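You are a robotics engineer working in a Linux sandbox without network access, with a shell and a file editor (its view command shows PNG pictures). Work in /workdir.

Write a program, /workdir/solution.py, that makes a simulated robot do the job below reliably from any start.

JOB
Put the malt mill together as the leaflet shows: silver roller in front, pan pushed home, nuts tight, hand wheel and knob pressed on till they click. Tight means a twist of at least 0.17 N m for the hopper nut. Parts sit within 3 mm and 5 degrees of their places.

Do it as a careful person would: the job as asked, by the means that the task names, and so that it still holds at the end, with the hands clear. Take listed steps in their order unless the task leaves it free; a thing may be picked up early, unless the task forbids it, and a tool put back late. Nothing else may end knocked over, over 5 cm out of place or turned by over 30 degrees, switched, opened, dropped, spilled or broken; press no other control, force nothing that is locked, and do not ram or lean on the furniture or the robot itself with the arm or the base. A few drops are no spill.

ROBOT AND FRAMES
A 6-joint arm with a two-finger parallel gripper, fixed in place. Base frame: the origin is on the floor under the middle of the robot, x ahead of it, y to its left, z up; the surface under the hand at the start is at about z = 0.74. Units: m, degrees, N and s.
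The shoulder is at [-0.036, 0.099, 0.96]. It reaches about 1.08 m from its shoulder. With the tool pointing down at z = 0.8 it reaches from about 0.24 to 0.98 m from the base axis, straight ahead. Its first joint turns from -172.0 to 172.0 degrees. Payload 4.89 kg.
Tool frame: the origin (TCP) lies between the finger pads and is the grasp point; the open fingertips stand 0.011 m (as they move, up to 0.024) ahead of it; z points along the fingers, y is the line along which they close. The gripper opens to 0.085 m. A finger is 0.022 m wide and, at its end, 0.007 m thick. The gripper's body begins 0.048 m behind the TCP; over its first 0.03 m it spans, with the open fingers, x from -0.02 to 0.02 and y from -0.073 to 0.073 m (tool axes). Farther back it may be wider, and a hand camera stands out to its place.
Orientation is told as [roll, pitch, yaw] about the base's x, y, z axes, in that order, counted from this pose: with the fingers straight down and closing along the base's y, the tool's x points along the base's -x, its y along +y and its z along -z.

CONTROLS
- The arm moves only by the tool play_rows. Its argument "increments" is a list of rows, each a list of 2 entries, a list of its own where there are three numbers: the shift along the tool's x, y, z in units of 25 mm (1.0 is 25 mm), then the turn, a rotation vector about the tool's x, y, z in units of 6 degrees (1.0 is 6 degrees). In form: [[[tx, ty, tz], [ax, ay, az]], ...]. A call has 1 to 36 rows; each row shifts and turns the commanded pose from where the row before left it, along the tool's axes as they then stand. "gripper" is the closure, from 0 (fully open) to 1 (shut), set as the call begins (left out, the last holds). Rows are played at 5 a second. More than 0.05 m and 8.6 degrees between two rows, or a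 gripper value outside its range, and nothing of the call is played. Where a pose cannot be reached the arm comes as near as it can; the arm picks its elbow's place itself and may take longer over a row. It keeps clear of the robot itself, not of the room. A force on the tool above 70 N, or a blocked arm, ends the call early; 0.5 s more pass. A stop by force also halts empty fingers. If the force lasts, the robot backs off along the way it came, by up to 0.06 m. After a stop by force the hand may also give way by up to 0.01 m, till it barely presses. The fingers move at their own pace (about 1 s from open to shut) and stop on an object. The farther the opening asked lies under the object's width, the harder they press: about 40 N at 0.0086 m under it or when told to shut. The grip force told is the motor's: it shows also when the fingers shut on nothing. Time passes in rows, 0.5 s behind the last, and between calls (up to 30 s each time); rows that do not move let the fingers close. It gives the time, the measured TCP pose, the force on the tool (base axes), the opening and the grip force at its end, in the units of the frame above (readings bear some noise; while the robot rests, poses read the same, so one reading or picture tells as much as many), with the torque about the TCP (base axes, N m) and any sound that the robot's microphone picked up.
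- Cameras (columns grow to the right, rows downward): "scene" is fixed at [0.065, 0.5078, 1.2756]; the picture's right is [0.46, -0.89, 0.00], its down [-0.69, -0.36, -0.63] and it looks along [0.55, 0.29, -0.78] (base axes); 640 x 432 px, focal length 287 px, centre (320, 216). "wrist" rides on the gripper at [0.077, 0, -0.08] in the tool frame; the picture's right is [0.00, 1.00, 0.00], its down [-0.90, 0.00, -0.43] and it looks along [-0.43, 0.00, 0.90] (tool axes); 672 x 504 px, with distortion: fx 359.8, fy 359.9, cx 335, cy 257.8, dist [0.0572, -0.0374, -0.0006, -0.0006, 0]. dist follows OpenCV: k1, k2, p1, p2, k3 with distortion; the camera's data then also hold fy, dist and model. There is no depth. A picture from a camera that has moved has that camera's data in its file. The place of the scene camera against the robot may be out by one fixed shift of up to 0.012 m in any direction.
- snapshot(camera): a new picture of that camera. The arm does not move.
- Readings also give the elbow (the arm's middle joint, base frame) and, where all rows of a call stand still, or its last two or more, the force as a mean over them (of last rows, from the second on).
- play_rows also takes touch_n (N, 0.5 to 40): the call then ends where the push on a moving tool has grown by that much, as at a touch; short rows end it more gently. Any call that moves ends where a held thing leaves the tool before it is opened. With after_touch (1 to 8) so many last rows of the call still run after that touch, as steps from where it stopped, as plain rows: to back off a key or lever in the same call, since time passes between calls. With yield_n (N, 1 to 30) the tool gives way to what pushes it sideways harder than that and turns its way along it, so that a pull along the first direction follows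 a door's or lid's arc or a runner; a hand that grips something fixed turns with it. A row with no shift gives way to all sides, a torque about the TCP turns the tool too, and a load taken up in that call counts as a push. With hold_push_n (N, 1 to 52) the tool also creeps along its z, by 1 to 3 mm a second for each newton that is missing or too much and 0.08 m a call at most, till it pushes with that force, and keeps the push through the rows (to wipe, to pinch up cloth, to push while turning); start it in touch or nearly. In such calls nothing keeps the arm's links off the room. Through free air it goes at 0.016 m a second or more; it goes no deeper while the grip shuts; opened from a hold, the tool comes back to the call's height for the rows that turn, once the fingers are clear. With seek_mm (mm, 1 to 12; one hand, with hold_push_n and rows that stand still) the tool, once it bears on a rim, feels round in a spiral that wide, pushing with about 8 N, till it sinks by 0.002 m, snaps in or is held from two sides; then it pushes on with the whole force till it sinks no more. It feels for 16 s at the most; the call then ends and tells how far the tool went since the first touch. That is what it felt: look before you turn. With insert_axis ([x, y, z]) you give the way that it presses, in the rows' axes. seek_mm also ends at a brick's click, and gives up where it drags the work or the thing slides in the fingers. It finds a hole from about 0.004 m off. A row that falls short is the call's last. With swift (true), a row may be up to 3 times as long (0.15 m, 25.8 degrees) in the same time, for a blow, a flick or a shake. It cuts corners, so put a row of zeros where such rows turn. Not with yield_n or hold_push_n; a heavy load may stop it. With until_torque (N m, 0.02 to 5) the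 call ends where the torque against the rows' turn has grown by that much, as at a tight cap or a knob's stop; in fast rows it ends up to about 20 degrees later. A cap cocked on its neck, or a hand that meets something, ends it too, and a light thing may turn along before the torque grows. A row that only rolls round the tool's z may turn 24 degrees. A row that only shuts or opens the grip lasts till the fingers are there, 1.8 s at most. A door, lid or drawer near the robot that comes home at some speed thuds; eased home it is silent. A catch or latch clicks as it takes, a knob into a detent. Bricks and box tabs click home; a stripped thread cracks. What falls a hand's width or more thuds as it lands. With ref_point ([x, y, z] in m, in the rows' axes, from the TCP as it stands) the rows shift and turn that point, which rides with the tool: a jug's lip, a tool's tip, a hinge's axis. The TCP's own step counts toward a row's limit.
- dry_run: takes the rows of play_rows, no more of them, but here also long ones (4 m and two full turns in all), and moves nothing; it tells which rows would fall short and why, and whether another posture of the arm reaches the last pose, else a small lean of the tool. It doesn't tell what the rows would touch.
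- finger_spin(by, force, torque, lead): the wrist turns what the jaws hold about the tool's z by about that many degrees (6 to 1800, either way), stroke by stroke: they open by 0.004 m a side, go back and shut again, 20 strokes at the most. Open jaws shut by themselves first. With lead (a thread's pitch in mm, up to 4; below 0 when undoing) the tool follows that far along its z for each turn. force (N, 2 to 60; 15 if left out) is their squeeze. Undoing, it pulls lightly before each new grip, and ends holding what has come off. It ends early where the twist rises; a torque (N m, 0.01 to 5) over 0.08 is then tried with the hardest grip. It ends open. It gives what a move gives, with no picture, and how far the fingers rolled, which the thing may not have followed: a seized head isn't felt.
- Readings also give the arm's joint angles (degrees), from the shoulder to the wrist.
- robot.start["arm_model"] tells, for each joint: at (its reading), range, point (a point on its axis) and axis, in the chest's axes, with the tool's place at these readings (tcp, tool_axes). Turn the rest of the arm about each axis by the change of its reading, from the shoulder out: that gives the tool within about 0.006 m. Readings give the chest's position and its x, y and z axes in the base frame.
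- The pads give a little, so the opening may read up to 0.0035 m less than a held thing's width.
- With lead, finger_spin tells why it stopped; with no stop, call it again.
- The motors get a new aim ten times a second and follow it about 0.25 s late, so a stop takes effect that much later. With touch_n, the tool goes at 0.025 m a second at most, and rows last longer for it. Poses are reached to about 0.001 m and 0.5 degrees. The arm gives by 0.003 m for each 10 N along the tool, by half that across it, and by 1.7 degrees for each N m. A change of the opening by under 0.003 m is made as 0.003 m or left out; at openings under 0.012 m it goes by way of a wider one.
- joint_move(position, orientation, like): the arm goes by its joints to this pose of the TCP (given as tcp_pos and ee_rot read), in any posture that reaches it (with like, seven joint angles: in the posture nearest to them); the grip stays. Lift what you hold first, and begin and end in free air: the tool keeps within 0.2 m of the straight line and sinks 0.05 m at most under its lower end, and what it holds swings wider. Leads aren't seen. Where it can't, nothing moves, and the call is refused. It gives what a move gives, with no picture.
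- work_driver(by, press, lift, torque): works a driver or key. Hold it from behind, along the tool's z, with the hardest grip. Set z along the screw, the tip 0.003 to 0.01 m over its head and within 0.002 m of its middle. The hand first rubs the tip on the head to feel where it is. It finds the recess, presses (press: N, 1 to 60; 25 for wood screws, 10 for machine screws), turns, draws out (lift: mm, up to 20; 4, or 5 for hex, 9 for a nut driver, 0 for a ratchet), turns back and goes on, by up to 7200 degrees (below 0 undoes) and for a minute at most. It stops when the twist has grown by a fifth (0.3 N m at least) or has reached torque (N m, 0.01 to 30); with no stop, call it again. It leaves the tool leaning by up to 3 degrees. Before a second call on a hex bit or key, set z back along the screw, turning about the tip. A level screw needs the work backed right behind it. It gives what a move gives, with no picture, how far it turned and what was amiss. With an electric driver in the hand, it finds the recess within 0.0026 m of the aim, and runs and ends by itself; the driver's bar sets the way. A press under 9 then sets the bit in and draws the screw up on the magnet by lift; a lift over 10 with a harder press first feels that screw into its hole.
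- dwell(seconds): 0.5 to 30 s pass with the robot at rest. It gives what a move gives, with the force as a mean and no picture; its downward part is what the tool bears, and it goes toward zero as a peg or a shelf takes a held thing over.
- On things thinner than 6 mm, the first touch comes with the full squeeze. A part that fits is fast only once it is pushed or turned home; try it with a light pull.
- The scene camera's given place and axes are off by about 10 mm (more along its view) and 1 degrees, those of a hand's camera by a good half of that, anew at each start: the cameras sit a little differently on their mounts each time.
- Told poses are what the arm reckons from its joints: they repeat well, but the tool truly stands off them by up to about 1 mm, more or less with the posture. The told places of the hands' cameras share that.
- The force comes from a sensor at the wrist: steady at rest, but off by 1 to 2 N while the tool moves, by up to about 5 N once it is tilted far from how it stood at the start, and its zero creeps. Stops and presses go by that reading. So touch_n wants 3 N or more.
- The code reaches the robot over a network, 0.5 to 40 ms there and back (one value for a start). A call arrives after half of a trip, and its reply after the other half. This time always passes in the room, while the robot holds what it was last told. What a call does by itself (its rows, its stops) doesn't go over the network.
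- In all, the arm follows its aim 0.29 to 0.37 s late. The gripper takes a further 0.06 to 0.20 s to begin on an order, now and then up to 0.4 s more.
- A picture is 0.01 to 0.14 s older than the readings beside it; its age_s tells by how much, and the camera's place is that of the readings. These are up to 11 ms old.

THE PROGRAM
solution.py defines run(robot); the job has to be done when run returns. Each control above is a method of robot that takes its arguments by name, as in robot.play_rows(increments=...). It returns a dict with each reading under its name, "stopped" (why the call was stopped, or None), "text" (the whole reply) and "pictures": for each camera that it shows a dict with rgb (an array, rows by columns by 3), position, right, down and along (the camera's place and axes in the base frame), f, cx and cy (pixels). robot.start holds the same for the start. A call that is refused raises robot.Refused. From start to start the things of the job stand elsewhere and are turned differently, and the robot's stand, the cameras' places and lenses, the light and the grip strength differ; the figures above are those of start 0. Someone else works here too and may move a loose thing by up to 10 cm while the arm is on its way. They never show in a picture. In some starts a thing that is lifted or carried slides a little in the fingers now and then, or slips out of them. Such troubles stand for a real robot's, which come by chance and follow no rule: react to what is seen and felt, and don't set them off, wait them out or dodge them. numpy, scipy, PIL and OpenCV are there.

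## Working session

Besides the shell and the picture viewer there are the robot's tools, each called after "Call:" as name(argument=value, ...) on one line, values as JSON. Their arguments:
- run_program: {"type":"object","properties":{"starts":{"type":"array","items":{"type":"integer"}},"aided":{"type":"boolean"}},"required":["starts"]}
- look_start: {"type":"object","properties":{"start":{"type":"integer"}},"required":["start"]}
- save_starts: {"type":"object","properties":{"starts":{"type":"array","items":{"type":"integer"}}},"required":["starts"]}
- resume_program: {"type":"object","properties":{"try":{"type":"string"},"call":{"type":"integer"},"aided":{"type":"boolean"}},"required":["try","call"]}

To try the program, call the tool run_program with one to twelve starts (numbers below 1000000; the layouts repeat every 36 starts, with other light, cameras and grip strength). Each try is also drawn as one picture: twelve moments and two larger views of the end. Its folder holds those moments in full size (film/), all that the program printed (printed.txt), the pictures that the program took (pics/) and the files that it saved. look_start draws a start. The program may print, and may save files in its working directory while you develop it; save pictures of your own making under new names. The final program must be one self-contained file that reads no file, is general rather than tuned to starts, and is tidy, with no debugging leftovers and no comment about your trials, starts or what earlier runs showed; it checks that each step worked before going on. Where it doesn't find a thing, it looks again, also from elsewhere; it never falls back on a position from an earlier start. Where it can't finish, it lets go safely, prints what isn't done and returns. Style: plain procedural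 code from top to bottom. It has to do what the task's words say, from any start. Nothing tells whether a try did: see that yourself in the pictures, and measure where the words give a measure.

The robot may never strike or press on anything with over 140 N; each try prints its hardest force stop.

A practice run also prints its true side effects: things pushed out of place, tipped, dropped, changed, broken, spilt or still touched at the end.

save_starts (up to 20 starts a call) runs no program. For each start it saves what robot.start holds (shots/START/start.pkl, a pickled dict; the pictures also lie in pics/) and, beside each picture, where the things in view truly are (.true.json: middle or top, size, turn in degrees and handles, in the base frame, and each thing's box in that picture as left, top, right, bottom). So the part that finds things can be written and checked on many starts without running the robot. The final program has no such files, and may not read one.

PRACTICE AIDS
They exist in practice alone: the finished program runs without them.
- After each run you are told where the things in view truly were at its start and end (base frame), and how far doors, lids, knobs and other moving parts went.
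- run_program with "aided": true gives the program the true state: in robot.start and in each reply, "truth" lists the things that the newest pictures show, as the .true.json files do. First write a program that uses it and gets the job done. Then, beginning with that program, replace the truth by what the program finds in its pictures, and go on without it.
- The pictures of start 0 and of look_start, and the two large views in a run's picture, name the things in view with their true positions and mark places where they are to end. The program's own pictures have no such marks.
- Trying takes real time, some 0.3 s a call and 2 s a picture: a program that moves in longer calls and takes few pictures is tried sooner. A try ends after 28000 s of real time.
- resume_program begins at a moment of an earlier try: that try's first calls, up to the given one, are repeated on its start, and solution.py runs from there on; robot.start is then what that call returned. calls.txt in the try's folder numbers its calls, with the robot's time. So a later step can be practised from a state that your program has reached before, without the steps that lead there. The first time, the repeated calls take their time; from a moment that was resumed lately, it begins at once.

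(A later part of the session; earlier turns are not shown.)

```bash
cd /workdir; cat dev/src/10_base.py dev/src/20_parts.py dev/src/25_arm.py
```

```text
"""Assemble the malt mill as its leaflet shows.

Every part has a solid model. The wrist camera is calibrated on the mill's frame; parts are
found by colour and located by fitting their model's edges, on the table, in the hand and on
the mill. Grasps are chosen by reach and clearance, and every insertion is felt and looked at.
Lengths are metres and angles degrees, except that the part models are written in millimetres.
"""
from functools import lru_cache
from types import SimpleNamespace

import cv2
import numpy as np
from scipy import ndimage
from scipy.spatial import ConvexHull
from scipy.spatial.transform import Rotation

MM = 0.001
EX, EY, EZ = np.eye(3)
COLOURS = ['table', 'green', 'yellow', 'red', 'pale', 'black', 'edge', 'mixed']


# ---------------------------------------------------------------- poses (4 x 4 matrices)

def shift(x=0.0, y=0.0, z=0.0):
    pose = np.eye(4)
    pose[:3, 3] = x, y, z
    return pose


def turn(axis, degrees):
    x, y, z = np.radians(degrees) * np.asarray(axis, float)
    pose = np.eye(4)
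    pose[:3, :3] = cv2.Rodrigues(np.array([x, y, z]))[0]
    return pose


def twist(step):
    """The pose for a shift (first three numbers) and a rotation vector in radians."""
    return shift(*step[:3]) @ turn(np.degrees(step[3:]), 1.0)


def inverse(pose):
    back = np.eye(4)
    back[:3, :3] = pose[:3, :3].T
    back[:3, 3] = -pose[:3, :3].T @ pose[:3, 3]
    return back


def apply(pose, points):
    return np.asarray(points) @ pose[:3, :3].T + pose[:3, 3]


def rotation_vector(pose):
    return Rotation.from_matrix(pose[:3, :3]).as_rotvec(degrees=True)


def gap(a, b):
    """Distance and angle between two poses."""
    return np.linalg.norm(a[:3, 3] - b[:3, 3]), np.linalg.norm(rotation_vector(inverse(a) @ b))


def heading(vector):
    return np.degrees(np.arctan2(vector[1], vector[0]))


def wrap(degrees):
    return (degrees + 180.0) % 360.0 - 180.0


def unit(vectors):
    return vectors / (np.linalg.norm(vectors, axis=-1, keepdims=True) + 1e-12)


def angle_between(a, b):
    return np.degrees(np.arccos(np.clip(unit(a) @ unit(b), -1, 1)))


# ---------------------------------------------------------------- solid models

def solid(corners, colour):
    """A convex solid with its face planes and its sharp edges."""
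    corners = np.array(corners, float) * MM
    hull = ConvexHull(corners)
    edges = []
    for face, neighbours in enumerate(hull.neighbors):
        for k, other in enumerate(neighbours):
            if other > face and hull.equations[face, :3] @ hull.equations[other, :3] < 0.97:
                edges.append(corners[np.delete(hull.simplices[face], k)])
    planes = np.unique(hull.equations.round(7), axis=0)
    return SimpleNamespace(corners=corners[hull.vertices], planes=planes, edges=edges,
                           low=corners.min(0), high=corners.max(0), colour=colour, profile=None)


def box(xs, ys, zs, colour):
    return solid([(x, y, z) for x in xs for y in ys for z in zs], colour)


def bounding_box(solids):
    corners = np.vstack([body.corners for body in solids]) / MM
    return box(*zip(corners.min(0), corners.max(0)), None)


def slab(half_x, half_y, zs, cut, colour):
    """A centred plate whose four corners are cut off."""
    outline = [(half_x - cut, half_y), (half_x, half_y - cut)]
    return solid([(i * x, j * y, z) for x, y in outline for i in (-1, 1) for j in (-1, 1)
                  for z in zs], colour)


def lathe(profile, colour, place=None):
    """A convex solid of revolution about z; profile lists (radius, height)."""
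    place = np.eye(4) if place is None else place
    angles = np.linspace(0, 2 * np.pi, 24, endpoint=False)
    corners = [(r * np.cos(a), r * np.sin(a), z) for r, z in profile for a in angles]
    body = solid(apply(place, np.array(corners) * MM) / MM, colour)
    body.edges, body.profile, body.place = [], np.array(profile, float) * MM, place
    return body


def moved(body, pose):
    if body.profile is None:
        return solid(apply(pose, body.corners) / MM, body.colour)
    return lathe(body.profile / MM, body.colour, pose @ body.place)


def ring(radius, place):
    """Points and tangents along a circle about the z axis of a pose."""
    angles = np.linspace(0, 2 * np.pi, int(np.clip(radius / MM * 3, 14, 90)), endpoint=False)
    outward = np.c_[np.cos(angles), np.sin(angles), 0 * angles]
    return apply(place, radius * outward), np.cross(EZ, outward) @ place[:3, :3].T


def along_line(a, b, spacing=2.5 * MM):
    """Points and tangents along an edge, short of its ends."""
    count = int(np.linalg.norm(b - a) / spacing)
    share = (np.arange(count)[:, None] + 0.5) / max(count, 1)
    return a + share * (b - a), np.tile(unit(b - a), (count, 1))


def depth_outside(body, points):
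    return (points @ body.planes[:, :3].T + body.planes[:, 3]).max(axis=1)


def distance_outside(body, points):
    """A close lower bound of the distance from a solid; negative inside it."""
    depth = depth_outside(body, points)
    from_box = np.linalg.norm(points - np.clip(points, body.low, body.high), axis=1)
    return np.where(depth > 0, np.maximum(depth, from_box), depth)


def outer_edges(solids):
    """Points and tangents along the edges that stand out of a union of solids."""
    lines = [along_line(a, b) for body in solids for a, b in body.edges]
    lines += [ring(r, body.place @ shift(z=z)) for body in solids if body.profile is not None
              for r, z in body.profile]
    points, tangents = np.hsplit(np.vstack([np.hstack(line) for line in lines]), 2)
    across = unit(np.cross(tangents, (0.31, 0.52, 0.8)))
    buried = np.zeros(len(points))
    for a in np.linspace(0, 2 * np.pi, 24, endpoint=False):
        probes = points + 0.6 * MM * (np.cos(a) * across + np.sin(a) * np.cross(tangents, across))
        buried += np.min([depth_outside(body, probes) for body in solids], axis=0) < 1e-7
    keep = np.flatnonzero(buried < 10.5)
    keep = keep[np.unique((points[keep] / (1.2 * MM)).round(), axis=0, return_index=True)[1]]
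    return np.c_[points[keep], tangents[keep]]


def model(solids, holes=()):
    """A part: convex solids, points on its edges and coloured points on its faces."""
    faces, colours, weights = [], [], []
    for body in solids:
        points = surface_points(body)
        for other in solids:
            if other is not body:
                points = points[depth_outside(other, points) > 0.2 * MM]
        faces.append(points)
        colours += [COLOURS.index(body.colour)] * len(points)
        weights += [max(len(points), 1) ** -0.5] * len(points)
    edges = np.vstack([outer_edges(solids)] + [
        np.hstack(ring(radius * MM, shift(*np.array(centre) * MM))) for centre, radius in holes])
    corners = np.vstack([body.corners for body in solids])
    return SimpleNamespace(solids=solids, edge=edges[:, :3], tangent=edges[:, 3:], bound=bounding_box(solids),
                           face=np.vstack(faces), colour=np.array(colours), weight=np.array(weights),
                           corners=corners[ConvexHull(corners).vertices],
                           skin=np.vstack([surface_points(body, (30 / np.ptp(corners, axis=0).max()) ** 2)
                                           for body in solids]),
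                           middle=(corners.min(0) + corners.max(0)) / 2,
                           size=corners.max(0) - corners.min(0))


def surface_points(body, density=1 / (4 * MM) ** 2):
    hull = ConvexHull(body.corners)
    triangles = body.corners[hull.simplices]
    sides = triangles[:, 1:] - triangles[:, :1]
    area = np.linalg.norm(np.cross(sides[:, 0], sides[:, 1]), axis=1) / 2
    count = int(np.clip(area.sum() * density, 20, 400))
    index = np.arange(count) + 0.5
    chosen = np.searchsorted(np.cumsum(area) / area.sum(), index / count)
    weights = np.c_[index * 0.7548777 % 1, index * 0.5698403 % 1]
    weights = np.where(weights.sum(1, keepdims=True) > 1, 1 - weights, weights)
    return triangles[chosen, 0] + np.einsum('nk,nkd->nd', weights, sides[chosen])


def hidden(solids, points, eye, margin=-0.25 * MM):
    """Which points have one of the solids, grown by the margin, between them and the eye."""
    blocked = np.zeros(len(points), bool)
    for body in solids:
        at_point = points @ body.planes[:, :3].T + body.planes[:, 3] - margin
        at_eye = body.planes[:, :3] @ eye + body.planes[:, 3] - margin
        rate = at_eye - at_point
        rate[np.abs(rate) < 1e-12] = 1e-12
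        crossing = -at_point / rate
        enter = np.where(rate < 0, crossing, 0).max(axis=1)
        leave = np.where(rate > 0, crossing, 1).min(axis=1)
        blocked |= np.maximum(enter, 0) < np.minimum(leave, 1)
    return blocked


def outline_of_round_solids(part, eye):
    """Points and tangents along the lines where the line of sight grazes a round solid."""
    lines = [np.zeros((0, 6))]
    for body in part.solids:
        if body.profile is None:
            continue
        local = apply(inverse(body.place), eye)
        for (r0, z0), (r1, z1) in zip(body.profile[:-1], body.profile[1:]):
            if abs(r1 - r0) > 1e-6 or np.hypot(*local[:2]) < 1.2 * r0:
                continue
            for side in (-1, 1):
                a = np.arctan2(local[1], local[0]) + side * np.arccos(r0 / np.hypot(*local[:2]))
                ends = [(r0 * np.cos(a), r0 * np.sin(a), z) for z in (z0, z1)]
                lines.append(np.hstack(along_line(*apply(body.place, ends), 1.5 * MM)))
    return np.vstack(lines)


# ---------------------------------------------------------------- the parts
# Each stands on z = 0. The frame's open front faces -y, and its shafts run along x.

SIDES = (-1, 1)
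STUD_X, SLOT_Y, SHAFT_Z, CHEEK_TOP = 64.0, 16.5, 85.0, 113.0


def frame_model():
    solids = [box((-83, 83), (-70, 70), (3, 11), 'green'), box((-29, 29), (48, 54), (11, 59.7), 'green')]
    for side in SIDES:
        xs = side * 29, side * 79
        solids.append(box(xs, (-45, 45), (11, 80), 'green'))
        for a, b in (-45, -22), (-11, 11), (22, 45):
            section = (a, 80), (b, 80), (a, 111), (b, 111), (a + 2, CHEEK_TOP), (b - 2, CHEEK_TOP)
            solids.append(solid([(x, y, z) for x in xs for y, z in section], 'green'))
        solids.append(lathe([(3, CHEEK_TOP), (3, 136)], 'pale', shift(side * STUD_X * MM)))
    return model(solids)


def pan_model():
    solids = [slab(27.3, 50, (0, 2.5), 1.2, 'pale'), box((-5.4, 5.4), (-75.5, -50), (12, 39.5), 'black')]
    for side in SIDES:
        solids.append(box((side * 24.9, side * 27.3), (-48.8, 48.8), (0, 41.7), 'pale'))
        solids.append(box((-26.1, 26.1), (side * 47.6, side * 50), (0, 41.7), 'pale'))
    return model(solids)


def roller_model(colour):
    """Its axis is x, with the collar at +x."""
    axis = shift(z=16 * MM) @ turn(EY, 90)
    return model([lathe([(16, -27), (16, 27)], colour, axis), lathe([(5, -76.3), (5, 81)], 'pale', axis),
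                  lathe([(8, 81), (8, 85)], 'pale', axis), lathe([(4, 85), (4, 97.7)], 'pale', axis)])


def keeper_model():
    legs = [box((-11, 11), (side * 11.8, side * 21.2), (0.5, 21.5), 'yellow') for side in SIDES]
    return model([slab(11, 34, (21.5, 29.5), 2, 'yellow')] + legs, [((0, 0, 29.5), 3.6)])


def hopper_model():
    solids = []
    for side in SIDES:
        wall = (50, 74), (50, 46.5), (13, 0)
        slope = (50, 46.5), (47.2, 47.5), (13, 0), (10.2, 1)
        solids += [
            box((side * 27, side * 76), (-24, 24), (0, 4), 'pale'),
            solid([(side * x, k * y, z) for x in (24.2, 27) for k in SIDES for y, z in wall], 'pale'),
            box((-27, 27), (side * 47.2, side * 50), (46.5, 74), 'pale'),
            solid([(k * 27, side * y, z) for k in SIDES for y, z in slope], 'pale')]
    return model(solids, [((side * STUD_X, 0, 4), 3.6) for side in SIDES])


def guard_model():
    solids = [box((-7.2, 7.2), (-5.6, 5.6), (3.5, 22.7), 'red')]
    solids += [box((-22.5, 22.5), (side * 38, side * 46), (0, 3.5), 'red') for side in SIDES]
    solids += [box((x - 1.8, x + 1.8), (-38, 38), (0, 3.5), 'red') for x in np.linspace(-20.7, 20.7, 5)]
    return model(solids)


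def lid_model():
    return model([box((-28, 28), (-51, 51), (6, 9), 'black'), box((-23, 23), (-46, 46), (0, 6), 'black'),
                  lathe([(9, 9), (9, 25), (7, 27)], 'black')])


def nut_model():
    return model([lathe([(8.5, 0), (8.5, 8)], 'black'),
                  lathe([(12.5, 8), (12.5, 22.7), (11.2, 24)], 'black')])


def knob_model():
    return model([lathe([(14, 0), (14, 24.7), (12.7, 26)], 'yellow')], [((0, 0, 0), 4.6)])


def wheel_model():
    """Its handle is at +x."""
    return model([lathe([(40, 0), (40, 9)], 'red'), lathe([(11, 9), (11, 26.8), (9.8, 28)], 'red'),
                  lathe([(6, 9), (6, 38.5), (4.5, 40)], 'black', shift(32 * MM))])


def rest_model():
    return model([box((-35, 35), (-70, 70), (0, 7), 'pale')])


def leaflet_model():
    """A card on a wedge that leans back from its lower edge."""
    return model([solid([(x, y, z) for x in (-210, 210) for y, z in ((0, 0), (150, 259), (150, 0))], 'mixed')])


def hand_solids(opening):
    """Fingers, linkage and body of the gripper in the tool frame, at an opening in mm."""
    inner, tip = opening / 2, fingertip(opening)
    solids = [box((-20, 20), (-38, 38), (-78, -62), 'black'), lathe([(40, -145), (40, -78)], 'black')]
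    pad = (inner, tip), (inner + 7, tip), (inner + 13, tip - 28), (inner, tip - 38), (inner + 13, tip - 38)
    joint = (inner + 2, tip - 38), (inner + 13, tip - 30), (inner + 31, tip - 48), (inner + 2, tip - 51), \
        (inner + 31, tip - 57)
    inner_link = (inner + 1, tip - 41), (inner + 14, tip - 41), (7, -78), (20, -78)
    outer_link = (inner + 31, tip - 50), (inner + 19, tip - 50), (70, -70), (68, -92), (30, -92)
    for side in SIDES:
        for section, half in (pad, 11), (joint, 13.5), (inner_link, 19.5), (outer_link, 12):
            solids.append(solid([(k * half, side * y, z) for k in SIDES for y, z in section], 'black'))
    return solids


def fingertip(opening):
    """How far the fingertips stand ahead of the TCP, in mm, at an opening in mm."""
    return np.sqrt(57.5 ** 2 - (opening / 2 - 5.7) ** 2) - 33.2


@lru_cache(maxsize=None)
def hand_model(opening):
    """The gripper's solids, and spheres (x, y, z, radius) round it, its camera and the wrist."""
    solids = hand_solids(opening)
    skin = [body.corners for body in solids[2:]]
    skin += [along_line(a, b, 6 * MM)[0] for body in solids[2:] for a, b in body.edges]
    skin += [along_line(a, b, 6 * MM)[0] * (1 / 3, 1, 1) for pad in solids[2::4] for a, b in pad.edges]
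    skin = np.vstack(skin + [solids[0].corners, ring(0.058, shift(z=-0.082))[0]])
    skin = skin[np.unique((skin / (3 * MM)).round(), axis=0, return_index=True)[1]]
    spheres = [(0, 0, z, 56) for z in (-120, -150, -180)] + [(0, 0, -215, 58), (0, 0, -250, 62)]
    spheres += [(82, y, -91, 34) for y in (-8, 8)] + [(50, 0, -115, 22)]
    return SimpleNamespace(solids=solids, bound=bounding_box(solids),
                           spheres=np.vstack([np.c_[skin, np.zeros(len(skin))], np.array(spheres) * MM]))


# ---------------------------------------------------------------- the arm

SHOULDER = np.array([0.06, 0.0, 0.96])
UPPER_ARM, FOREARM, SIDE_STEP, WRIST_STEP, WRIST_TO_TCP = 0.425, 0.392, 0.134, 0.1, 0.242
MAST = np.array([-0.1, -0.18, 0.0])
ELBOW_ROOM = (0, 0.108), (0.07, 0.125), (SIDE_STEP, 0.125)  # along its axis: how far it keeps from the mast
JOINT_LIMITS = np.array([(-104, 118), (-90, 105), (14, 152), (-60, 265), (20, 141), (-170, 170)])
FINGERS_DOWN = turn(EY, 180)
FULL_OPENING = 85.0
TABLE_HEIGHT = 0.74
STILL = [[0.0, 0.0, 0.0], [0.0, 0.0, 0.0]]

# What the program knows: the robot's last reading, the camera's calibration and the things.
now = SimpleNamespace()


class Failed(Exception):
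    """A step did not work."""


def joints_for(tool):
    """Joint angles for a tool pose with the elbow up and clear of the stand's mast, or None."""
    z = tool[:3, 2]
    wrist = tool[:3, 3] - WRIST_TO_TCP * z - SHOULDER
    radius = np.hypot(*wrist[:2])
    if radius < 0.3:
        return None
    base = np.arctan2(wrist[1], wrist[0]) - np.arcsin(SIDE_STEP / radius)
    out, side = np.array([np.cos(base), np.sin(base), 0]), np.array([-np.sin(base), np.cos(base), 0])
    link = unit(np.cross(z, side))
    reach, height = (wrist - WRIST_STEP * link) @ out, (wrist - WRIST_STEP * link)[2]
    cosine = (reach ** 2 + height ** 2 - UPPER_ARM ** 2 - FOREARM ** 2) / (2 * UPPER_ARM * FOREARM)
    if abs(cosine) > 1 or reach < 0.2:
        return None
    elbow = np.arccos(cosine)
    lift = np.arctan2(reach, height) - np.arctan2(FOREARM * np.sin(elbow), UPPER_ARM + FOREARM * cosine)
    at_elbow = (SHOULDER + UPPER_ARM * np.sin(lift) * out - MAST)[:2]
    if any(np.linalg.norm(at_elbow + way * side[:2]) < room for way, room in ELBOW_ROOM):
        return None
    joints = np.degrees([base, lift, elbow, lift + elbow + np.arctan2(link[2], link @ out),
                         np.arccos(np.clip(z @ side, -1, 1)),
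                         np.arctan2(-tool[:3, 0] @ np.cross(z, link), -tool[:3, 0] @ link)])
    return joints if np.all((joints > JOINT_LIMITS[:, 0]) & (joints < JOINT_LIMITS[:, 1])) else None


def arm_chain(joints):
    """Poses of the elbow, the first wrist joint and the tool."""
    base, lift, elbow, pitch, sway, roll = joints
    at_elbow = shift(*SHOULDER) @ turn(EZ, base) @ turn(EY, lift) @ shift(z=UPPER_ARM)
    at_wrist = at_elbow @ turn(EY, elbow) @ shift(z=FOREARM) @ turn(EY, -pitch)
    tool = at_wrist @ shift(WRIST_STEP, SIDE_STEP) @ turn(EX, 90 - sway) @ FINGERS_DOWN
    return at_elbow, at_wrist, tool @ turn(EZ, roll) @ shift(z=WRIST_TO_TCP)


def outward(point):
    """Heading and distance of a point from the arm's first axis."""
    offset = np.asarray(point[:2]) - SHOULDER[:2]
    return heading(offset), np.linalg.norm(offset)


def polar(direction, radius, z):
    return shift(*SHOULDER[:2]) @ turn(EZ, direction) @ shift(radius, 0, z)


def distance_to(things, spheres):
    """The least distance between spheres (x, y, z, radius) and the things, up to 4 cm."""
    least = 0.04
    for thing in things:
        if thing.pose is None:
            continue
        local = apply(inverse(thing.pose), spheres[:, :3])
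        near = distance_outside(thing.model.bound, local) - spheres[:, 3] < least
        if near.any():
            for body in thing.model.solids:
                least = min(least, (distance_outside(body, local[near]) - spheres[near, 3]).min())
    return least


def part_spheres(part, pose):
    points = apply(pose, np.vstack([part.corners, part.edge[::4], part.face[::2]]))
    return np.c_[points, np.zeros(len(points))]


def inside_by(outline, points):
    return -(np.atleast_2d(points)[:, :2] @ outline[:, :2].T + outline[:, 2]).max(axis=1)


def clearance(tool, opening, but=(), load=None):
    """How far the hand, the arm and a load (model, pose in the hand) stay from everything."""
    joints = joints_for(tool)
    if joints is None:
        return -1.0
    hand = hand_model(round(opening)).spheres
    at_elbow, at_wrist, _ = arm_chain(joints)
    arm = [at_wrist[:3, 3], apply(at_wrist, [0, SIDE_STEP, 0]), (at_elbow[:3, 3] + at_wrist[:3, 3]) / 2]
    spheres = np.vstack([np.c_[apply(tool, hand[:, :3]), hand[:, 3]], np.c_[arm, [0.065] * 3]])
    if now.room is not None and (inside_by(now.room, spheres) - spheres[:, 3]).min() < -0.03:
        return -1.0
    if load is not None:
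        spheres = np.vstack([spheres, part_spheres(load[0], tool @ load[1])])
    things = [thing for thing in now.things if thing is not now.held and not any(thing is b for b in but)]
    return min((spheres[:, 2] - spheres[:, 3]).min() - now.table, distance_to(things, spheres))


def read(reply):
    now.reply, now.heard = reply, now.heard + str(reply.get('heard', ''))
    now.stop = reply.get('stopped') or next((key for key in reply if key.startswith('out of reach')), '')
    now.tool = shift(*reply['tcp_pos'])
    now.tool[:3, :3] = Rotation.from_euler('xyz', reply['ee_rot'], degrees=True).as_matrix()
    now.tool = now.tool @ FINGERS_DOWN
    now.opening = reply['grip_width'] / MM
    now.force, now.torque = np.array(reply['force']), np.array(reply['torque'])


def line(start, end, step=0.04, angle=7.5):
    """Poses after `start` along a straight line to `end`."""
    spin = rotation_vector(inverse(start) @ end)
    way = end[:3, 3] - start[:3, 3]
    count = max(1, int(np.ceil(max(np.linalg.norm(way) / step, np.linalg.norm(spin) / angle))))
    return [shift(*way * k / count) @ start @ turn(spin, k / count) for k in range(1, count + 1)]


def swing(start, end):
    """Close-set poses after `start` as the joints turn evenly to `end`."""
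    first, last = joints_for(start), joints_for(end)
    count = 2 + int(np.abs((last - first) * (2.5, 2, 1.5, 1, 1, 0.7)).max())
    return [arm_chain(first + share * (last - first))[2] for share in np.linspace(0, 1, count)[1:-1]] + [end]


def thinned(start, poses):
    """As few of the close-set poses as rows allow; a load is carried at half the pace."""
    kept, step = [start], 0.045 if now.held is None else 0.025
    for pose, following in zip(poses, poses[1:]):
        distance, angle = gap(kept[-1], following)
        if distance > step - 0.005 or angle > 7.5:
            kept += line(kept[-1], pose, step, 8.0)
    return kept[1:] + line(kept[-1], poses[-1], step, 8.0)


def play(poses, rest=0, **options):
    """Aim the tool through the poses and rest for some rows; tells whether nothing stopped it."""
    steps = [inverse(a) @ b for a, b in zip([now.aim] + poses, poses)]
    rows = [[(step[:3, 3] / 0.025).tolist(), (rotation_vector(step) / 6).tolist()] for step in steps]
    rows += [STILL] * rest
    for first in range(0, len(rows), 36):
        read(now.robot.play_rows(increments=rows[first:first + 36], **options))
        if now.stop:
            now.aim = now.tool
            return False
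    now.aim = poses[-1] if poses else now.aim
    return True


def move(goal, step=0.04, **options):
    return play(line(now.aim, goal, step), **options)


def settle(goal):
    """Go to a pose in free air and take out what the arm misses it by, in its smallest steps."""
    move(goal, 0.01, rest=1)
    for _ in range(3):
        way = np.round((goal[:3, 3] - now.tool[:3, 3]) / MM * 0.85) * MM
        spin = np.round(rotation_vector(goal @ inverse(now.tool)) / 0.5 * 0.8) * 0.5
        if not way.any() and not spin.any():
            break
        aim = turn(spin, 1.0) @ now.aim
        aim[:3, 3] = now.aim[:3, 3] + way
        move(aim, rest=1)
    now.aim = shift(*goal[:3, 3] - now.aim[:3, 3]) @ now.aim


def nudge(way, step=0.04, **options):
    """Shift the tool by a vector of the base frame."""
    return move(shift(*way) @ now.aim, step, **options)


def feel(way, step, force):
    """Shift the tool until it presses on something twice at one spot; tells whether it got through."""
    start, along, got = now.aim, unit(way), -np.inf
    for _ in range(6):
        if move(shift(*way) @ start, step, touch_n=force):
            return True
        before, got = got, along @ (now.tool[:3, 3] - start[:3, 3])
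        if 'on the row' not in now.stop:
            break
        now.aim = shift(*along * got) @ start
        if got < before + 0.8 * MM:
            break
    return False


def closure(opening):
    return float(np.clip(1 - opening / FULL_OPENING, 0, 1))


def set_fingers(opening):
    play([], rest=1, gripper=closure(opening))


def drawn_in(tool, way):
    """The pose shifted towards the robot."""
    return shift(*-way * turn(EZ, outward(tool[:3, 3])[0])[:3, 0]) @ tool


def raised(tool, height):
    """The pose at least that high, drawn in or ahead as far as the arm's reach demands; or None."""
    high = shift(z=max(height - tool[2, 3], 0)) @ tool
    for way in np.arange(0, 0.3, 0.015):
        for pose in drawn_in(high, way), shift(x=way) @ high, shift(x=way) @ drawn_in(high, way):
            if joints_for(pose) is not None:
                return pose
    return None


def is_clear(poses, opening, margin):
    """Whether the hand and its load keep a margin along close-set poses."""
    load = None if now.held is None else (now.held.model, now.in_hand)
    index = 0
    while index < len(poses):
        room = clearance(poses[index], opening, load=load)
        if room < margin:
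            return False
        index += 1 + int((room - margin) / 0.007)
    return True


def over_table(poses, ends):
    """The poses on a way between two ends, moved outwards where a load would be near the table's edge."""
    middles = np.array([apply(pose @ now.in_hand, now.held.model.middle) for pose in ends + poses])
    inside = inside_by(now.outline, middles)
    wanted = (inside[:2] + 0.3 * np.linalg.norm(middles[2:, None] - middles[:2], axis=2)).min(axis=1)
    return [drawn_in(pose, min(way, 0)) for pose, way in zip(poses, inside[2:] - np.minimum(wanted, 0.09))]


def route(goal, opening, margin):
    """The legs of the lowest clear way to the goal: up, across by the joints and down."""
    load = None if now.held is None else (now.held.model, now.in_hand)
    if joints_for(goal) is None:
        return None
    near_ends = [min(clearance(pose, opening, load=load) - 0.0015, margin / 6) for pose in (now.aim, goal)]
    lowest = min(now.aim[2, 3], goal[2, 3])
    if np.linalg.norm(now.aim[:2, 3] - goal[:2, 3]) > 0.06:
        lowest = max(lowest, now.table + 0.13)
    for height in np.r_[lowest, np.arange(lowest + 0.02, now.table + 0.5, 0.02)]:
        up, over = raised(now.aim, height), raised(goal, height)
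        if up is None or over is None or not all(is_clear([pose], opening, margin) for pose in (up, over)):
            continue
        rise, sink = line(now.aim, up, 0.004), line(over, goal, 0.004)
        if not is_clear(rise, opening, near_ends[0]) or not is_clear(sink, opening, near_ends[1]):
            continue
        for radius in np.inf, 0.65, 0.52:
            first, last = (drawn_in(pose, max(outward(pose[:3, 3])[1] - radius, 0)) for pose in (up, over))
            if joints_for(first) is not None and joints_for(last) is not None:
                across = [line(up, first, 0.007), swing(first, last), line(last, over, 0.007)]
                if load is not None and margin > 0.01:
                    across = [over_table(leg, [up, over]) for leg in across]
                if all(is_clear(leg, opening, margin) for leg in across):
                    return [rise] + across + [sink]
    return None


def edge_upwards():
    """Where the hand is hemmed in, feel a little way up; tells whether it moved."""
    higher = raised(now.aim, now.aim[2, 3] + 0.035)
    if higher is None or is_clear([now.aim], now.opening, 0.01):
        return False
    return feel(higher[:3, 3] - now.aim[:3, 3], 0.004, 8)


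def travel(goal, opening=None):
    """Go to a pose clear of everything known, with the fingers set to an opening on the way."""
    widest = now.opening if opening is None else max(opening, now.opening)
    for _ in range(5):
        legs = route(goal, widest, 0.016) or route(goal, widest, 0.006)
        if legs is not None or not edge_upwards():
            break
    if legs is None:
        raise Failed('no clear way for the arm')
    poses = [now.aim]
    for leg in legs:
        if len(leg) > 1 or not np.allclose(poses[-1], leg[0], atol=1e-5):
            poses += thinned(poses[-1], leg) + [leg[-1]] * 2
    options = {} if opening is None else {'gripper': closure(opening)}
    if not play(poses[1:] or [goal], **options):
        raise Failed('the arm was stopped on its way: %s' % now.stop)


def camera_aim(target, distance, direction, dip):
    """The tool pose whose camera looks at a point along a heading, dipping under the level."""
    tool = turn(EZ, direction) @ turn(EY, dip - 64.5) @ FINGERS_DOWN
    return shift(*(target - apply(tool, [0.077 - 0.43 * distance, 0, -0.08 + 0.903 * distance]))) @ tool
```

```bash
cd /workdir; cat dev/src/30_fit.py dev/src/35_view.py dev/src/40_things.py
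```

```text
# ---------------------------------------------------------------- pictures and edge fitting

# How far a thing may be from where it is believed: shifts along and turns about x, y and z.
UNCALIBRATED = 0.01, 0.01, 0.01, 0.5, 0.5, 8.0
ROUGHLY = 0.008, 0.008, 0.002, 0.1, 0.1, 8.0
ANYHOW = 0.004, 0.004, 0.004, 6.0, 6.0, 6.0
ON_TABLE = 0.01, 0.01, 0.0002, 0.05, 0.05, 5.0
ON_SEAT = 0.001, 0.001, 0.001, 0.5, 0.5, 0.5
SLIDING = 0.004, 0.001, 0.004, 0.05, 0.05, 0.05
TILTING = 0.004, 0.001, 0.004, 1.0, 4.0, 1.0


def project(view, points):
    """Pixels of base-frame points."""
    local = apply(inverse(view.pose), points)
    depth = np.maximum(local[:, 2], 1e-4)
    x, y = local[:, 0] / depth, local[:, 1] / depth
    k1, k2, p1, p2, k3 = view.dist
    r2 = np.minimum(x * x + y * y, 2.0)
    scale = 1 + r2 * (k1 + r2 * (k2 + r2 * k3))
    u = x * scale + 2 * p1 * x * y + p2 * (r2 + 2 * x * x)
    v = y * scale + p1 * (r2 + 2 * y * y) + 2 * p2 * x * y
    pixels = np.c_[u, v] * view.focal + view.centre
    pixels[(local[:, 2] < 0.01) | (r2 >= 2.0)] = -1000
    return pixels


def in_picture(view, pixels, border=4):
    rows, columns = view.free.shape
    u, v = np.round(pixels).astype(int).T
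    inside = (u >= border) & (u < columns - border) & (v >= border) & (v < rows - border)
    inside[inside] = view.free[v[inside], u[inside]]
    return inside


def sample(image, pixels):
    pixels = pixels.astype(np.float32)
    return cv2.remap(image, pixels[..., 0], pixels[..., 1], cv2.INTER_LINEAR,
                     borderMode=cv2.BORDER_REPLICATE)


def seen(view, part, pose, points, others=()):
    """Which of a part's points show in the picture; others lists (model, pose) in the way."""
    placed = apply(pose, points)
    shown = in_picture(view, project(view, placed))
    eye = view.pose[:3, 3]
    shown[shown] = ~hidden(part.solids, points[shown], apply(inverse(pose), eye))
    for other, other_pose in view.hand + list(others):
        if other is not part:
            back = inverse(other_pose)
            local, local_eye = apply(back, placed), apply(back, eye)
            near = shown & hidden([other.bound], local, local_eye, MM)
            if near.any():
                shown[near] = ~hidden(other.solids, local[near], local_eye, 0.7 * MM)
    return shown


def visible_edges(view, part, pose, others=()):
    grazing = outline_of_round_solids(part, apply(inverse(pose), view.pose[:3, 3]))
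    points = np.vstack([part.edge, grazing[:, :3]])
    tangents = np.vstack([part.tangent, grazing[:, 3:]])
    shown = seen(view, part, pose, points, others)
    return points[shown], tangents[shown]


def measure_edges(view, pose, points, tangents, reach):
    """Search across each edge point for the picture's edge: pixels, normals, offsets, strength."""
    pixels = project(view, apply(pose, points))
    along = unit(project(view, apply(pose, points + 0.5 * MM * tangents)) - pixels)
    normals = np.c_[-along[:, 1], along[:, 0]]
    steps = np.arange(-np.ceil(reach) - 1.5, np.ceil(reach) + 1.51, 0.5)
    across = pixels[:, None] + steps[None, :, None] * normals[:, None]
    profile = sum(sample(view.smooth, across + k * along[:, None]) for k in (-1.5, 0, 1.5)) / 3
    slope = np.linalg.norm(profile[:, 2:] - profile[:, :-2], axis=2)
    left, centre, right = slope[:, :-2], slope[:, 1:-1], slope[:, 2:]
    peak = (centre >= left) & (centre > right)
    nearness = np.exp(-0.5 * (steps[2:-2] / (0.6 * reach)) ** 2)
    best = np.argmax(peak * np.sqrt(centre) * nearness, axis=1)
    index = np.arange(len(best)), best
    a, b, c = left[index], centre[index], right[index]
    offsets = steps[2:-2][best] + 0.25 * np.clip((a - c) / (a - 2 * b + c - 1e-6), -1, 1)
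    return pixels, normals, offsets, b * peak[index]


def on_edge(view, offsets, strength):
    return (np.abs(offsets) < 1.0) & (strength > 3.0 * view.noise)


def edge_weights(view, offsets, strength, reach):
    clear = np.clip((strength - 2.0 * view.noise) / (4.0 * view.noise + 6.0), 0, 1)
    return clear / (1 + (offsets / (0.25 * reach)) ** 2)


def edge_jacobian(view, placed, normals, pivot):
    """How far edge points move along their normals per shift and turn about a pivot pose."""
    pixels = project(view, placed)
    by_shift = np.stack([((project(view, placed + 1e-5 * axis) - pixels) * normals).sum(1) / 1e-5
                         for axis in pivot[:3, :3].T], axis=1)
    return np.c_[by_shift, np.cross(apply(inverse(pivot), placed), by_shift)]


def fit(views, part, pose, spread, reaches=(8, 6, 4, 3, 2, 2), others=(), axes=None):
    """Refine a part's pose on the edges in the pictures.

    spread holds how far the part may be from the given pose: three shifts in metres and three
    turns in degrees, along the axes of the pose `axes` (the base's if left out).
    Returns the pose and the share of its visible edges that lie on edges of the pictures.
    """
    spread = np.r_[spread[:3], np.radians(spread[3:])] + 1e-9
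    pivot = np.eye(4) if axes is None else axes.copy()
    total, share = np.zeros(6), 0.0
    for reach in reaches:
        edges = [visible_edges(view, part, pose, others) for view in views]
        if sum(len(points) for points, _ in edges) < 15:
            return pose, 0.0
        for _ in range(2):
            pivot[:3, 3] = apply(pose, part.middle)
            matrix, vector, matched = np.eye(6), -total / spread, []
            for view, (points, tangents) in zip(views, edges):
                if not len(points):
                    continue
                _, normals, offsets, strength = measure_edges(view, pose, points, tangents, reach)
                weights = edge_weights(view, offsets, strength, reach)
                jacobian = edge_jacobian(view, apply(pose, points), normals, pivot) * spread
                matrix += jacobian.T @ (jacobian * weights[:, None])
                vector += jacobian.T @ (weights * offsets)
                matched.append(on_edge(view, offsets, strength))
            step = np.linalg.solve(matrix, vector) * spread
            total += step
            pose = pivot @ twist(step) @ inverse(pivot) @ pose
            share = np.concatenate(matched).mean()
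    return pose, share


def outline(view, body, pose):
    """The convex outline of a solid in a picture, in sixteenths of a pixel, or None."""
    pixels = project(view, apply(pose, body.corners))
    pixels = pixels[pixels[:, 0] > -999]
    return cv2.convexHull((16 * pixels).astype(np.int32)) if len(pixels) > 2 else None


def silhouette(view, placed, grow=0):
    """A mask of the pixels that the (model, pose) pairs cover."""
    mask = np.zeros(view.smooth.shape[:2], np.uint8)
    for part, pose in placed:
        for body in part.solids:
            hull = outline(view, body, pose)
            if hull is not None:
                cv2.fillConvexPoly(mask, hull, 1, shift=4)
    return cv2.dilate(mask, np.ones((2 * grow + 1, 2 * grow + 1), np.uint8)) > 0


def make_view(picture):
    told = shift(*picture['position'])
    told[:3, :3] = Rotation.from_matrix(np.c_[picture['right'], picture['down'], picture['along']]).as_matrix()
    smooth = cv2.GaussianBlur(picture['rgb'].astype(np.float32), (0, 0), 0.6)
    grain = np.linalg.norm(np.diff(cv2.blur(smooth, (1, 3)), axis=1), axis=2)
    focal = np.array([picture['f'], picture.get('fy', picture['f'])], float)
    return SimpleNamespace(told=told, pose=told, told_focal=focal, focal=focal, smooth=smooth,
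                           centre=np.array([picture['cx'], picture['cy']], float),
                           dist=np.array(picture.get('dist', np.zeros(5)), float), hand=[],
                           free=np.ones(smooth.shape[:2], bool), noise=max(np.percentile(grain, 35), 0.5))


def mount(view):
    """Give a wrist view the camera's calibration."""
    view.pose, view.focal = view.told @ now.mount, view.told_focal * now.zoom


def look():
    """A picture from the wrist camera."""
    view = make_view(now.robot.snapshot(camera='wrist')['pictures']['wrist'])
    view.hand = [(hand_model(round(now.opening)), now.tool)]
    if now.held is not None:
        view.hand.append((now.held.model, now.tool @ now.in_hand))
    mount(view)
    return view


def in_the_way(thing=None):
    """Model and pose of everything else that stands about."""
    return [(other.model, other.pose) for other in now.things
            if other is not thing and other is not now.held and other.pose is not None]


def mill():
    """Model and pose of the frame and of all that is mounted on it."""
    return [(thing.model, thing.pose) for thing in now.things if thing.on_mill is not None and thing.pose is not None]


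def calibrate(views, reaches):
    """Fit the camera's mount and focal length together with the frame's place on the table."""
    frame = now.frame
    spread = np.r_[[0.008] * 3, [0.012] * 3, 0.003, 0.03, 0.03, 0.003, 0.1]
    for reach in reaches:
        known = np.r_[now.mount[:3, 3], np.radians(rotation_vector(now.mount)), now.zoom - 1,
                      0, 0, frame.pose[2, 3] - TABLE_HEIGHT, 0]
        matrix, vector = np.eye(11), -known / spread
        for view in views:
            mount(view)
            points, tangents = visible_edges(view, frame.model, frame.pose, in_the_way(frame))
            if len(points) > 15:
                pixels, normals, offsets, strength = measure_edges(view, frame.pose, points, tangents, reach)
                weights = 0.1 * edge_weights(view, offsets, strength, reach)
                placed = apply(frame.pose, points)
                jacobian = spread * np.c_[-edge_jacobian(view, placed, normals, view.pose),
                                          ((pixels - view.centre) * normals).sum(1),
                                          edge_jacobian(view, placed, normals, frame.pose)[:, [0, 1, 2, 5]]]
                matrix += jacobian.T @ (jacobian * weights[:, None])
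                vector += jacobian.T @ (weights * offsets)
        step = np.linalg.solve(matrix, vector) * spread
        now.mount, now.zoom = now.mount @ twist(step[:6]), now.zoom + step[6]
        frame.pose = frame.pose @ twist(np.r_[step[7:10], 0, 0, step[10]])
    now.table = frame.pose[2, 3]
    for view in views:
        mount(view)


# ---------------------------------------------------------------- the things and their grasps

ALL_LEANS = range(-180, 180, 15)
ALONG_X, ALONG_Y, ALONG_Z = turn(EZ, 90), np.eye(4), turn(EX, 90)
HALF_TURNS = [np.eye(4), turn(EZ, 180)]
ANY_TURN = [turn(EZ, angle) for angle in range(0, 360, 15)]
ANY_ROLL = [shift(z=16 * MM) @ turn(EX, angle) @ shift(z=-16 * MM) for angle in range(0, 360, 5)]


def at(x=0.0, y=0.0, z=0.0):
    """A shift in millimetres."""
    return shift(x * MM, y * MM, z * MM)


def pinches(points, across, width, depths, leans=ALL_LEANS, cost=0.0):
    """Grasps at points of a part that close along the y axis of the turn `across`.

    The fingers lean about the closing axis, and their tips pass the point by one of the depths.
    """
    poses = [(rank, at(*point) @ across @ turn(EY, lean) @ FINGERS_DOWN @ flip @ at(z=depth - fingertip(width)))
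             for point in np.atleast_2d(points) for lean in leans for flip in HALF_TURNS
             for rank, depth in enumerate(depths)]
    return [SimpleNamespace(pose=pose, square=pose, width=width, cost=cost + 0.3 * rank) for rank, pose in poses]


def all_round(point, width, depths, leans=ALL_LEANS, cost=0.0):
    """Grasps from any side across an upright cylinder."""
    return [grasp for angle in range(0, 180, 30) for grasp in pinches(point, turn(EZ, angle), width, depths, leans, cost)]


def upright(poses):
    return [pose for pose in poses if pose[2, 2] > 0.999]


def new_thing(name, part, alike=(np.eye(4),), seat=None, fitting=(), shifting=()):
    """alike: turns that leave it the same; fitting and shifting: grasps to mount and to move it."""
    seats = [] if seat is None else [seat @ same for same in alike]
    for grasps, spare in (fitting, 18), (shifting, 8):
        for grasp in grasps:
            grasp.opening = min(grasp.width + spare, FULL_OPENING)
    return SimpleNamespace(name=name, model=part, alike=np.array(alike), seats=seats, rests=[np.eye(4)],
                           fitting=list(fitting), shifting=list(shifting), pose=None, on_mill=None)


def new_pan():
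    shifting = (pinches((0, -65, 28), ALONG_X, 10.8, (10,)) + pinches((0, 0, 26), ALONG_X, 54.6, (12, 4))
                + pinches([(0, -30, 21), (0, 30, 21)], ALONG_X, 54.6, (6,), cost=0.5)
                + pinches((0, 48.8, 33), ALONG_Y, 2.4, (6,), cost=1.0)
                + pinches([(x, y, 20.8) for x in (-20, 20) for y in (-25, 0, 25)], ALONG_Z, 41.7, (6,), cost=1.0))
    return new_thing('pan', pan_model(), seat=at(0, -2, 12), shifting=shifting,
                     fitting=pinches((0, -65, 28), ALONG_X, 10.8, (12,), (-15, -32)))


def new_roller(name, colour, seat):
    leans = range(-45, 46, 15)
    shifting = (pinches((0, 0, 16), ALONG_Y, 32, (7, 3), leans)
                + pinches([(-18, 0, 16), (18, 0, 16)], ALONG_Y, 32, (7, 2), leans, 0.6))
    roller = new_thing(name, roller_model(colour), ANY_ROLL, seat,
                       pinches((0, 0, 16), ALONG_Y, 32, (8,), (-15, 0, 15)), shifting)
    roller.rests = [at(), at(z=6)]
    return roller


def new_keeper(side):
    shifting = (pinches((0, 0, 25), ALONG_X, 22, (9, 3)) + pinches((0, 0, 25.5), ALONG_Y, 68, (7, 3), cost=0.5)
                + pinches([(0, 24, 25.5), (0, 16.5, 8)], ALONG_X, 22, (4,), cost=0.7)
                + pinches((0, 0, 8), ALONG_Y, 42.4, (5,), cost=0.7)
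                + pinches((0, 17, 15), ALONG_Z, 29, (5,), cost=1.0)
                + pinches((0, 31, 25.5), ALONG_Z, 8, (5,), cost=1.0))
    return new_thing('keeper', keeper_model(), HALF_TURNS, at(side * STUD_X, 0, CHEEK_TOP - 21.5),
                     pinches((0, 0, 26), ALONG_X, 22, (3,), (0,)), shifting)


def new_hopper():
    shifting = (pinches((0, 0, 60), ALONG_X, 54, (12, 4)) + pinches((0, 25, 60), ALONG_X, 54, (10,), cost=0.2)
                + pinches((0, 48.6, 64), ALONG_Y, 2.8, (5,), cost=0.5)
                + pinches((60, 0, 2), ALONG_Y, 48, (6,), cost=1.0))
    return new_thing('hopper', hopper_model(), HALF_TURNS, at(z=CHEEK_TOP + 8),
                     pinches((0, 0, 62), ALONG_X, 54, (14,), (0,)), shifting)


def new_nut(side):
    shifting = pinches((0, 0, 16), ALONG_Y, 25, (7, 3)) + pinches((0, 0, 12), ALONG_Z, 24, (6, 2), (0,), 1.0)
    nut = new_thing('nut', nut_model(), ANY_TURN, None, pinches((0, 0, 16), ALONG_Y, 25, (7,), (0,))[:1], shifting)
    nut.seats = [at(side * STUD_X, 0, CHEEK_TOP + 12) @ turn(EZ, 90 + 90 * side)]
    return nut


def new_guard():
    shifting = (pinches((0, 0, 17), ALONG_Y, 11.2, (8, 3)) + pinches((0, 0, 17), ALONG_X, 14.4, (8, 3))
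                + pinches([(0, 36, 2), (0, 10, 2)], ALONG_X, 45, (5,), cost=1.0)
                + pinches([(0, 42, 1.7), (16, 36, 1.7), (-16, 36, 1.7)], ALONG_Z, 3.5, (5,), cost=1.0))
    return new_thing('guard', guard_model(), HALF_TURNS, at(z=163.3),
                     pinches((0, 0, 15), ALONG_Y, 11.2, (8,), (0,)), shifting)


def new_lid():
    shifting = (all_round((0, 0, 22), 18, (7, 3)) + pinches([(0, 36, 7.5), (0, 0, 7.5)], ALONG_X, 56, (5,), cost=1.0)
                + pinches([(0, 41, 4.5)] + [(x, y, 4.5) for x in (-18, 18) for y in (0, 38)], ALONG_Z, 9, (5,), cost=1.0))
    return new_thing('lid', lid_model(), HALF_TURNS, at(z=189), all_round((0, 0, 19), 18, (7,), (0,)), shifting)


def new_knob():
    shifting = pinches((0, 0, 15), ALONG_Y, 28, (8, 3)) + pinches((0, 0, 13), ALONG_Z, 26, (7, 2), (0,), 1.0)
    return new_thing('knob', knob_model(), ANY_TURN, at(-85, SLOT_Y, SHAFT_Z) @ turn(EY, -90),
                     pinches((0, 0, 18), ALONG_Y, 28, (8,), (45,)), shifting)


def new_wheel():
    rim = [apply(turn(EZ, angle), (31, 0, 4.5)) for angle in range(45, 316, 45)]
    shifting = (all_round((0, 0, 23), 22, (10, 5)) + pinches(rim, ALONG_Z, 9, (5,), cost=1.0)
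                + all_round((0, 0, 4.5), 80, (5,), cost=1.5))
    return new_thing('hand wheel', wheel_model(), seat=at(85, -SLOT_Y, SHAFT_Z) @ turn(EY, 90), shifting=shifting,
                     fitting=pinches((0, 0, 24), ALONG_Y, 22, (7,), (-45,)))


def mill_parts():
    """The parts in the leaflet's order, each with its seat in the frame."""
    return [new_pan(), new_roller('black roller', 'black', at(0, SLOT_Y, SHAFT_Z - 16) @ turn(EZ, 180)),
            new_roller('silver roller', 'pale', at(0, -SLOT_Y, SHAFT_Z - 16)), new_keeper(-1), new_keeper(1),
            new_hopper(), new_nut(-1), new_nut(1), new_guard(), new_lid(), new_knob(), new_wheel()]


def mill_frame():
    cheeks = pinches([(-54, 0, 100), (54, 0, 100)], ALONG_X, 50, (18,), (0,))
    frame = new_thing('frame', frame_model(), fitting=cheeks)
    frame.on_mill = np.eye(4)
    return frame


def place_frame(pose):
    """Note where the frame is, with all that is mounted on it."""
    for thing in now.things:
        if thing.on_mill is not None:
            thing.pose = pose @ thing.on_mill
```

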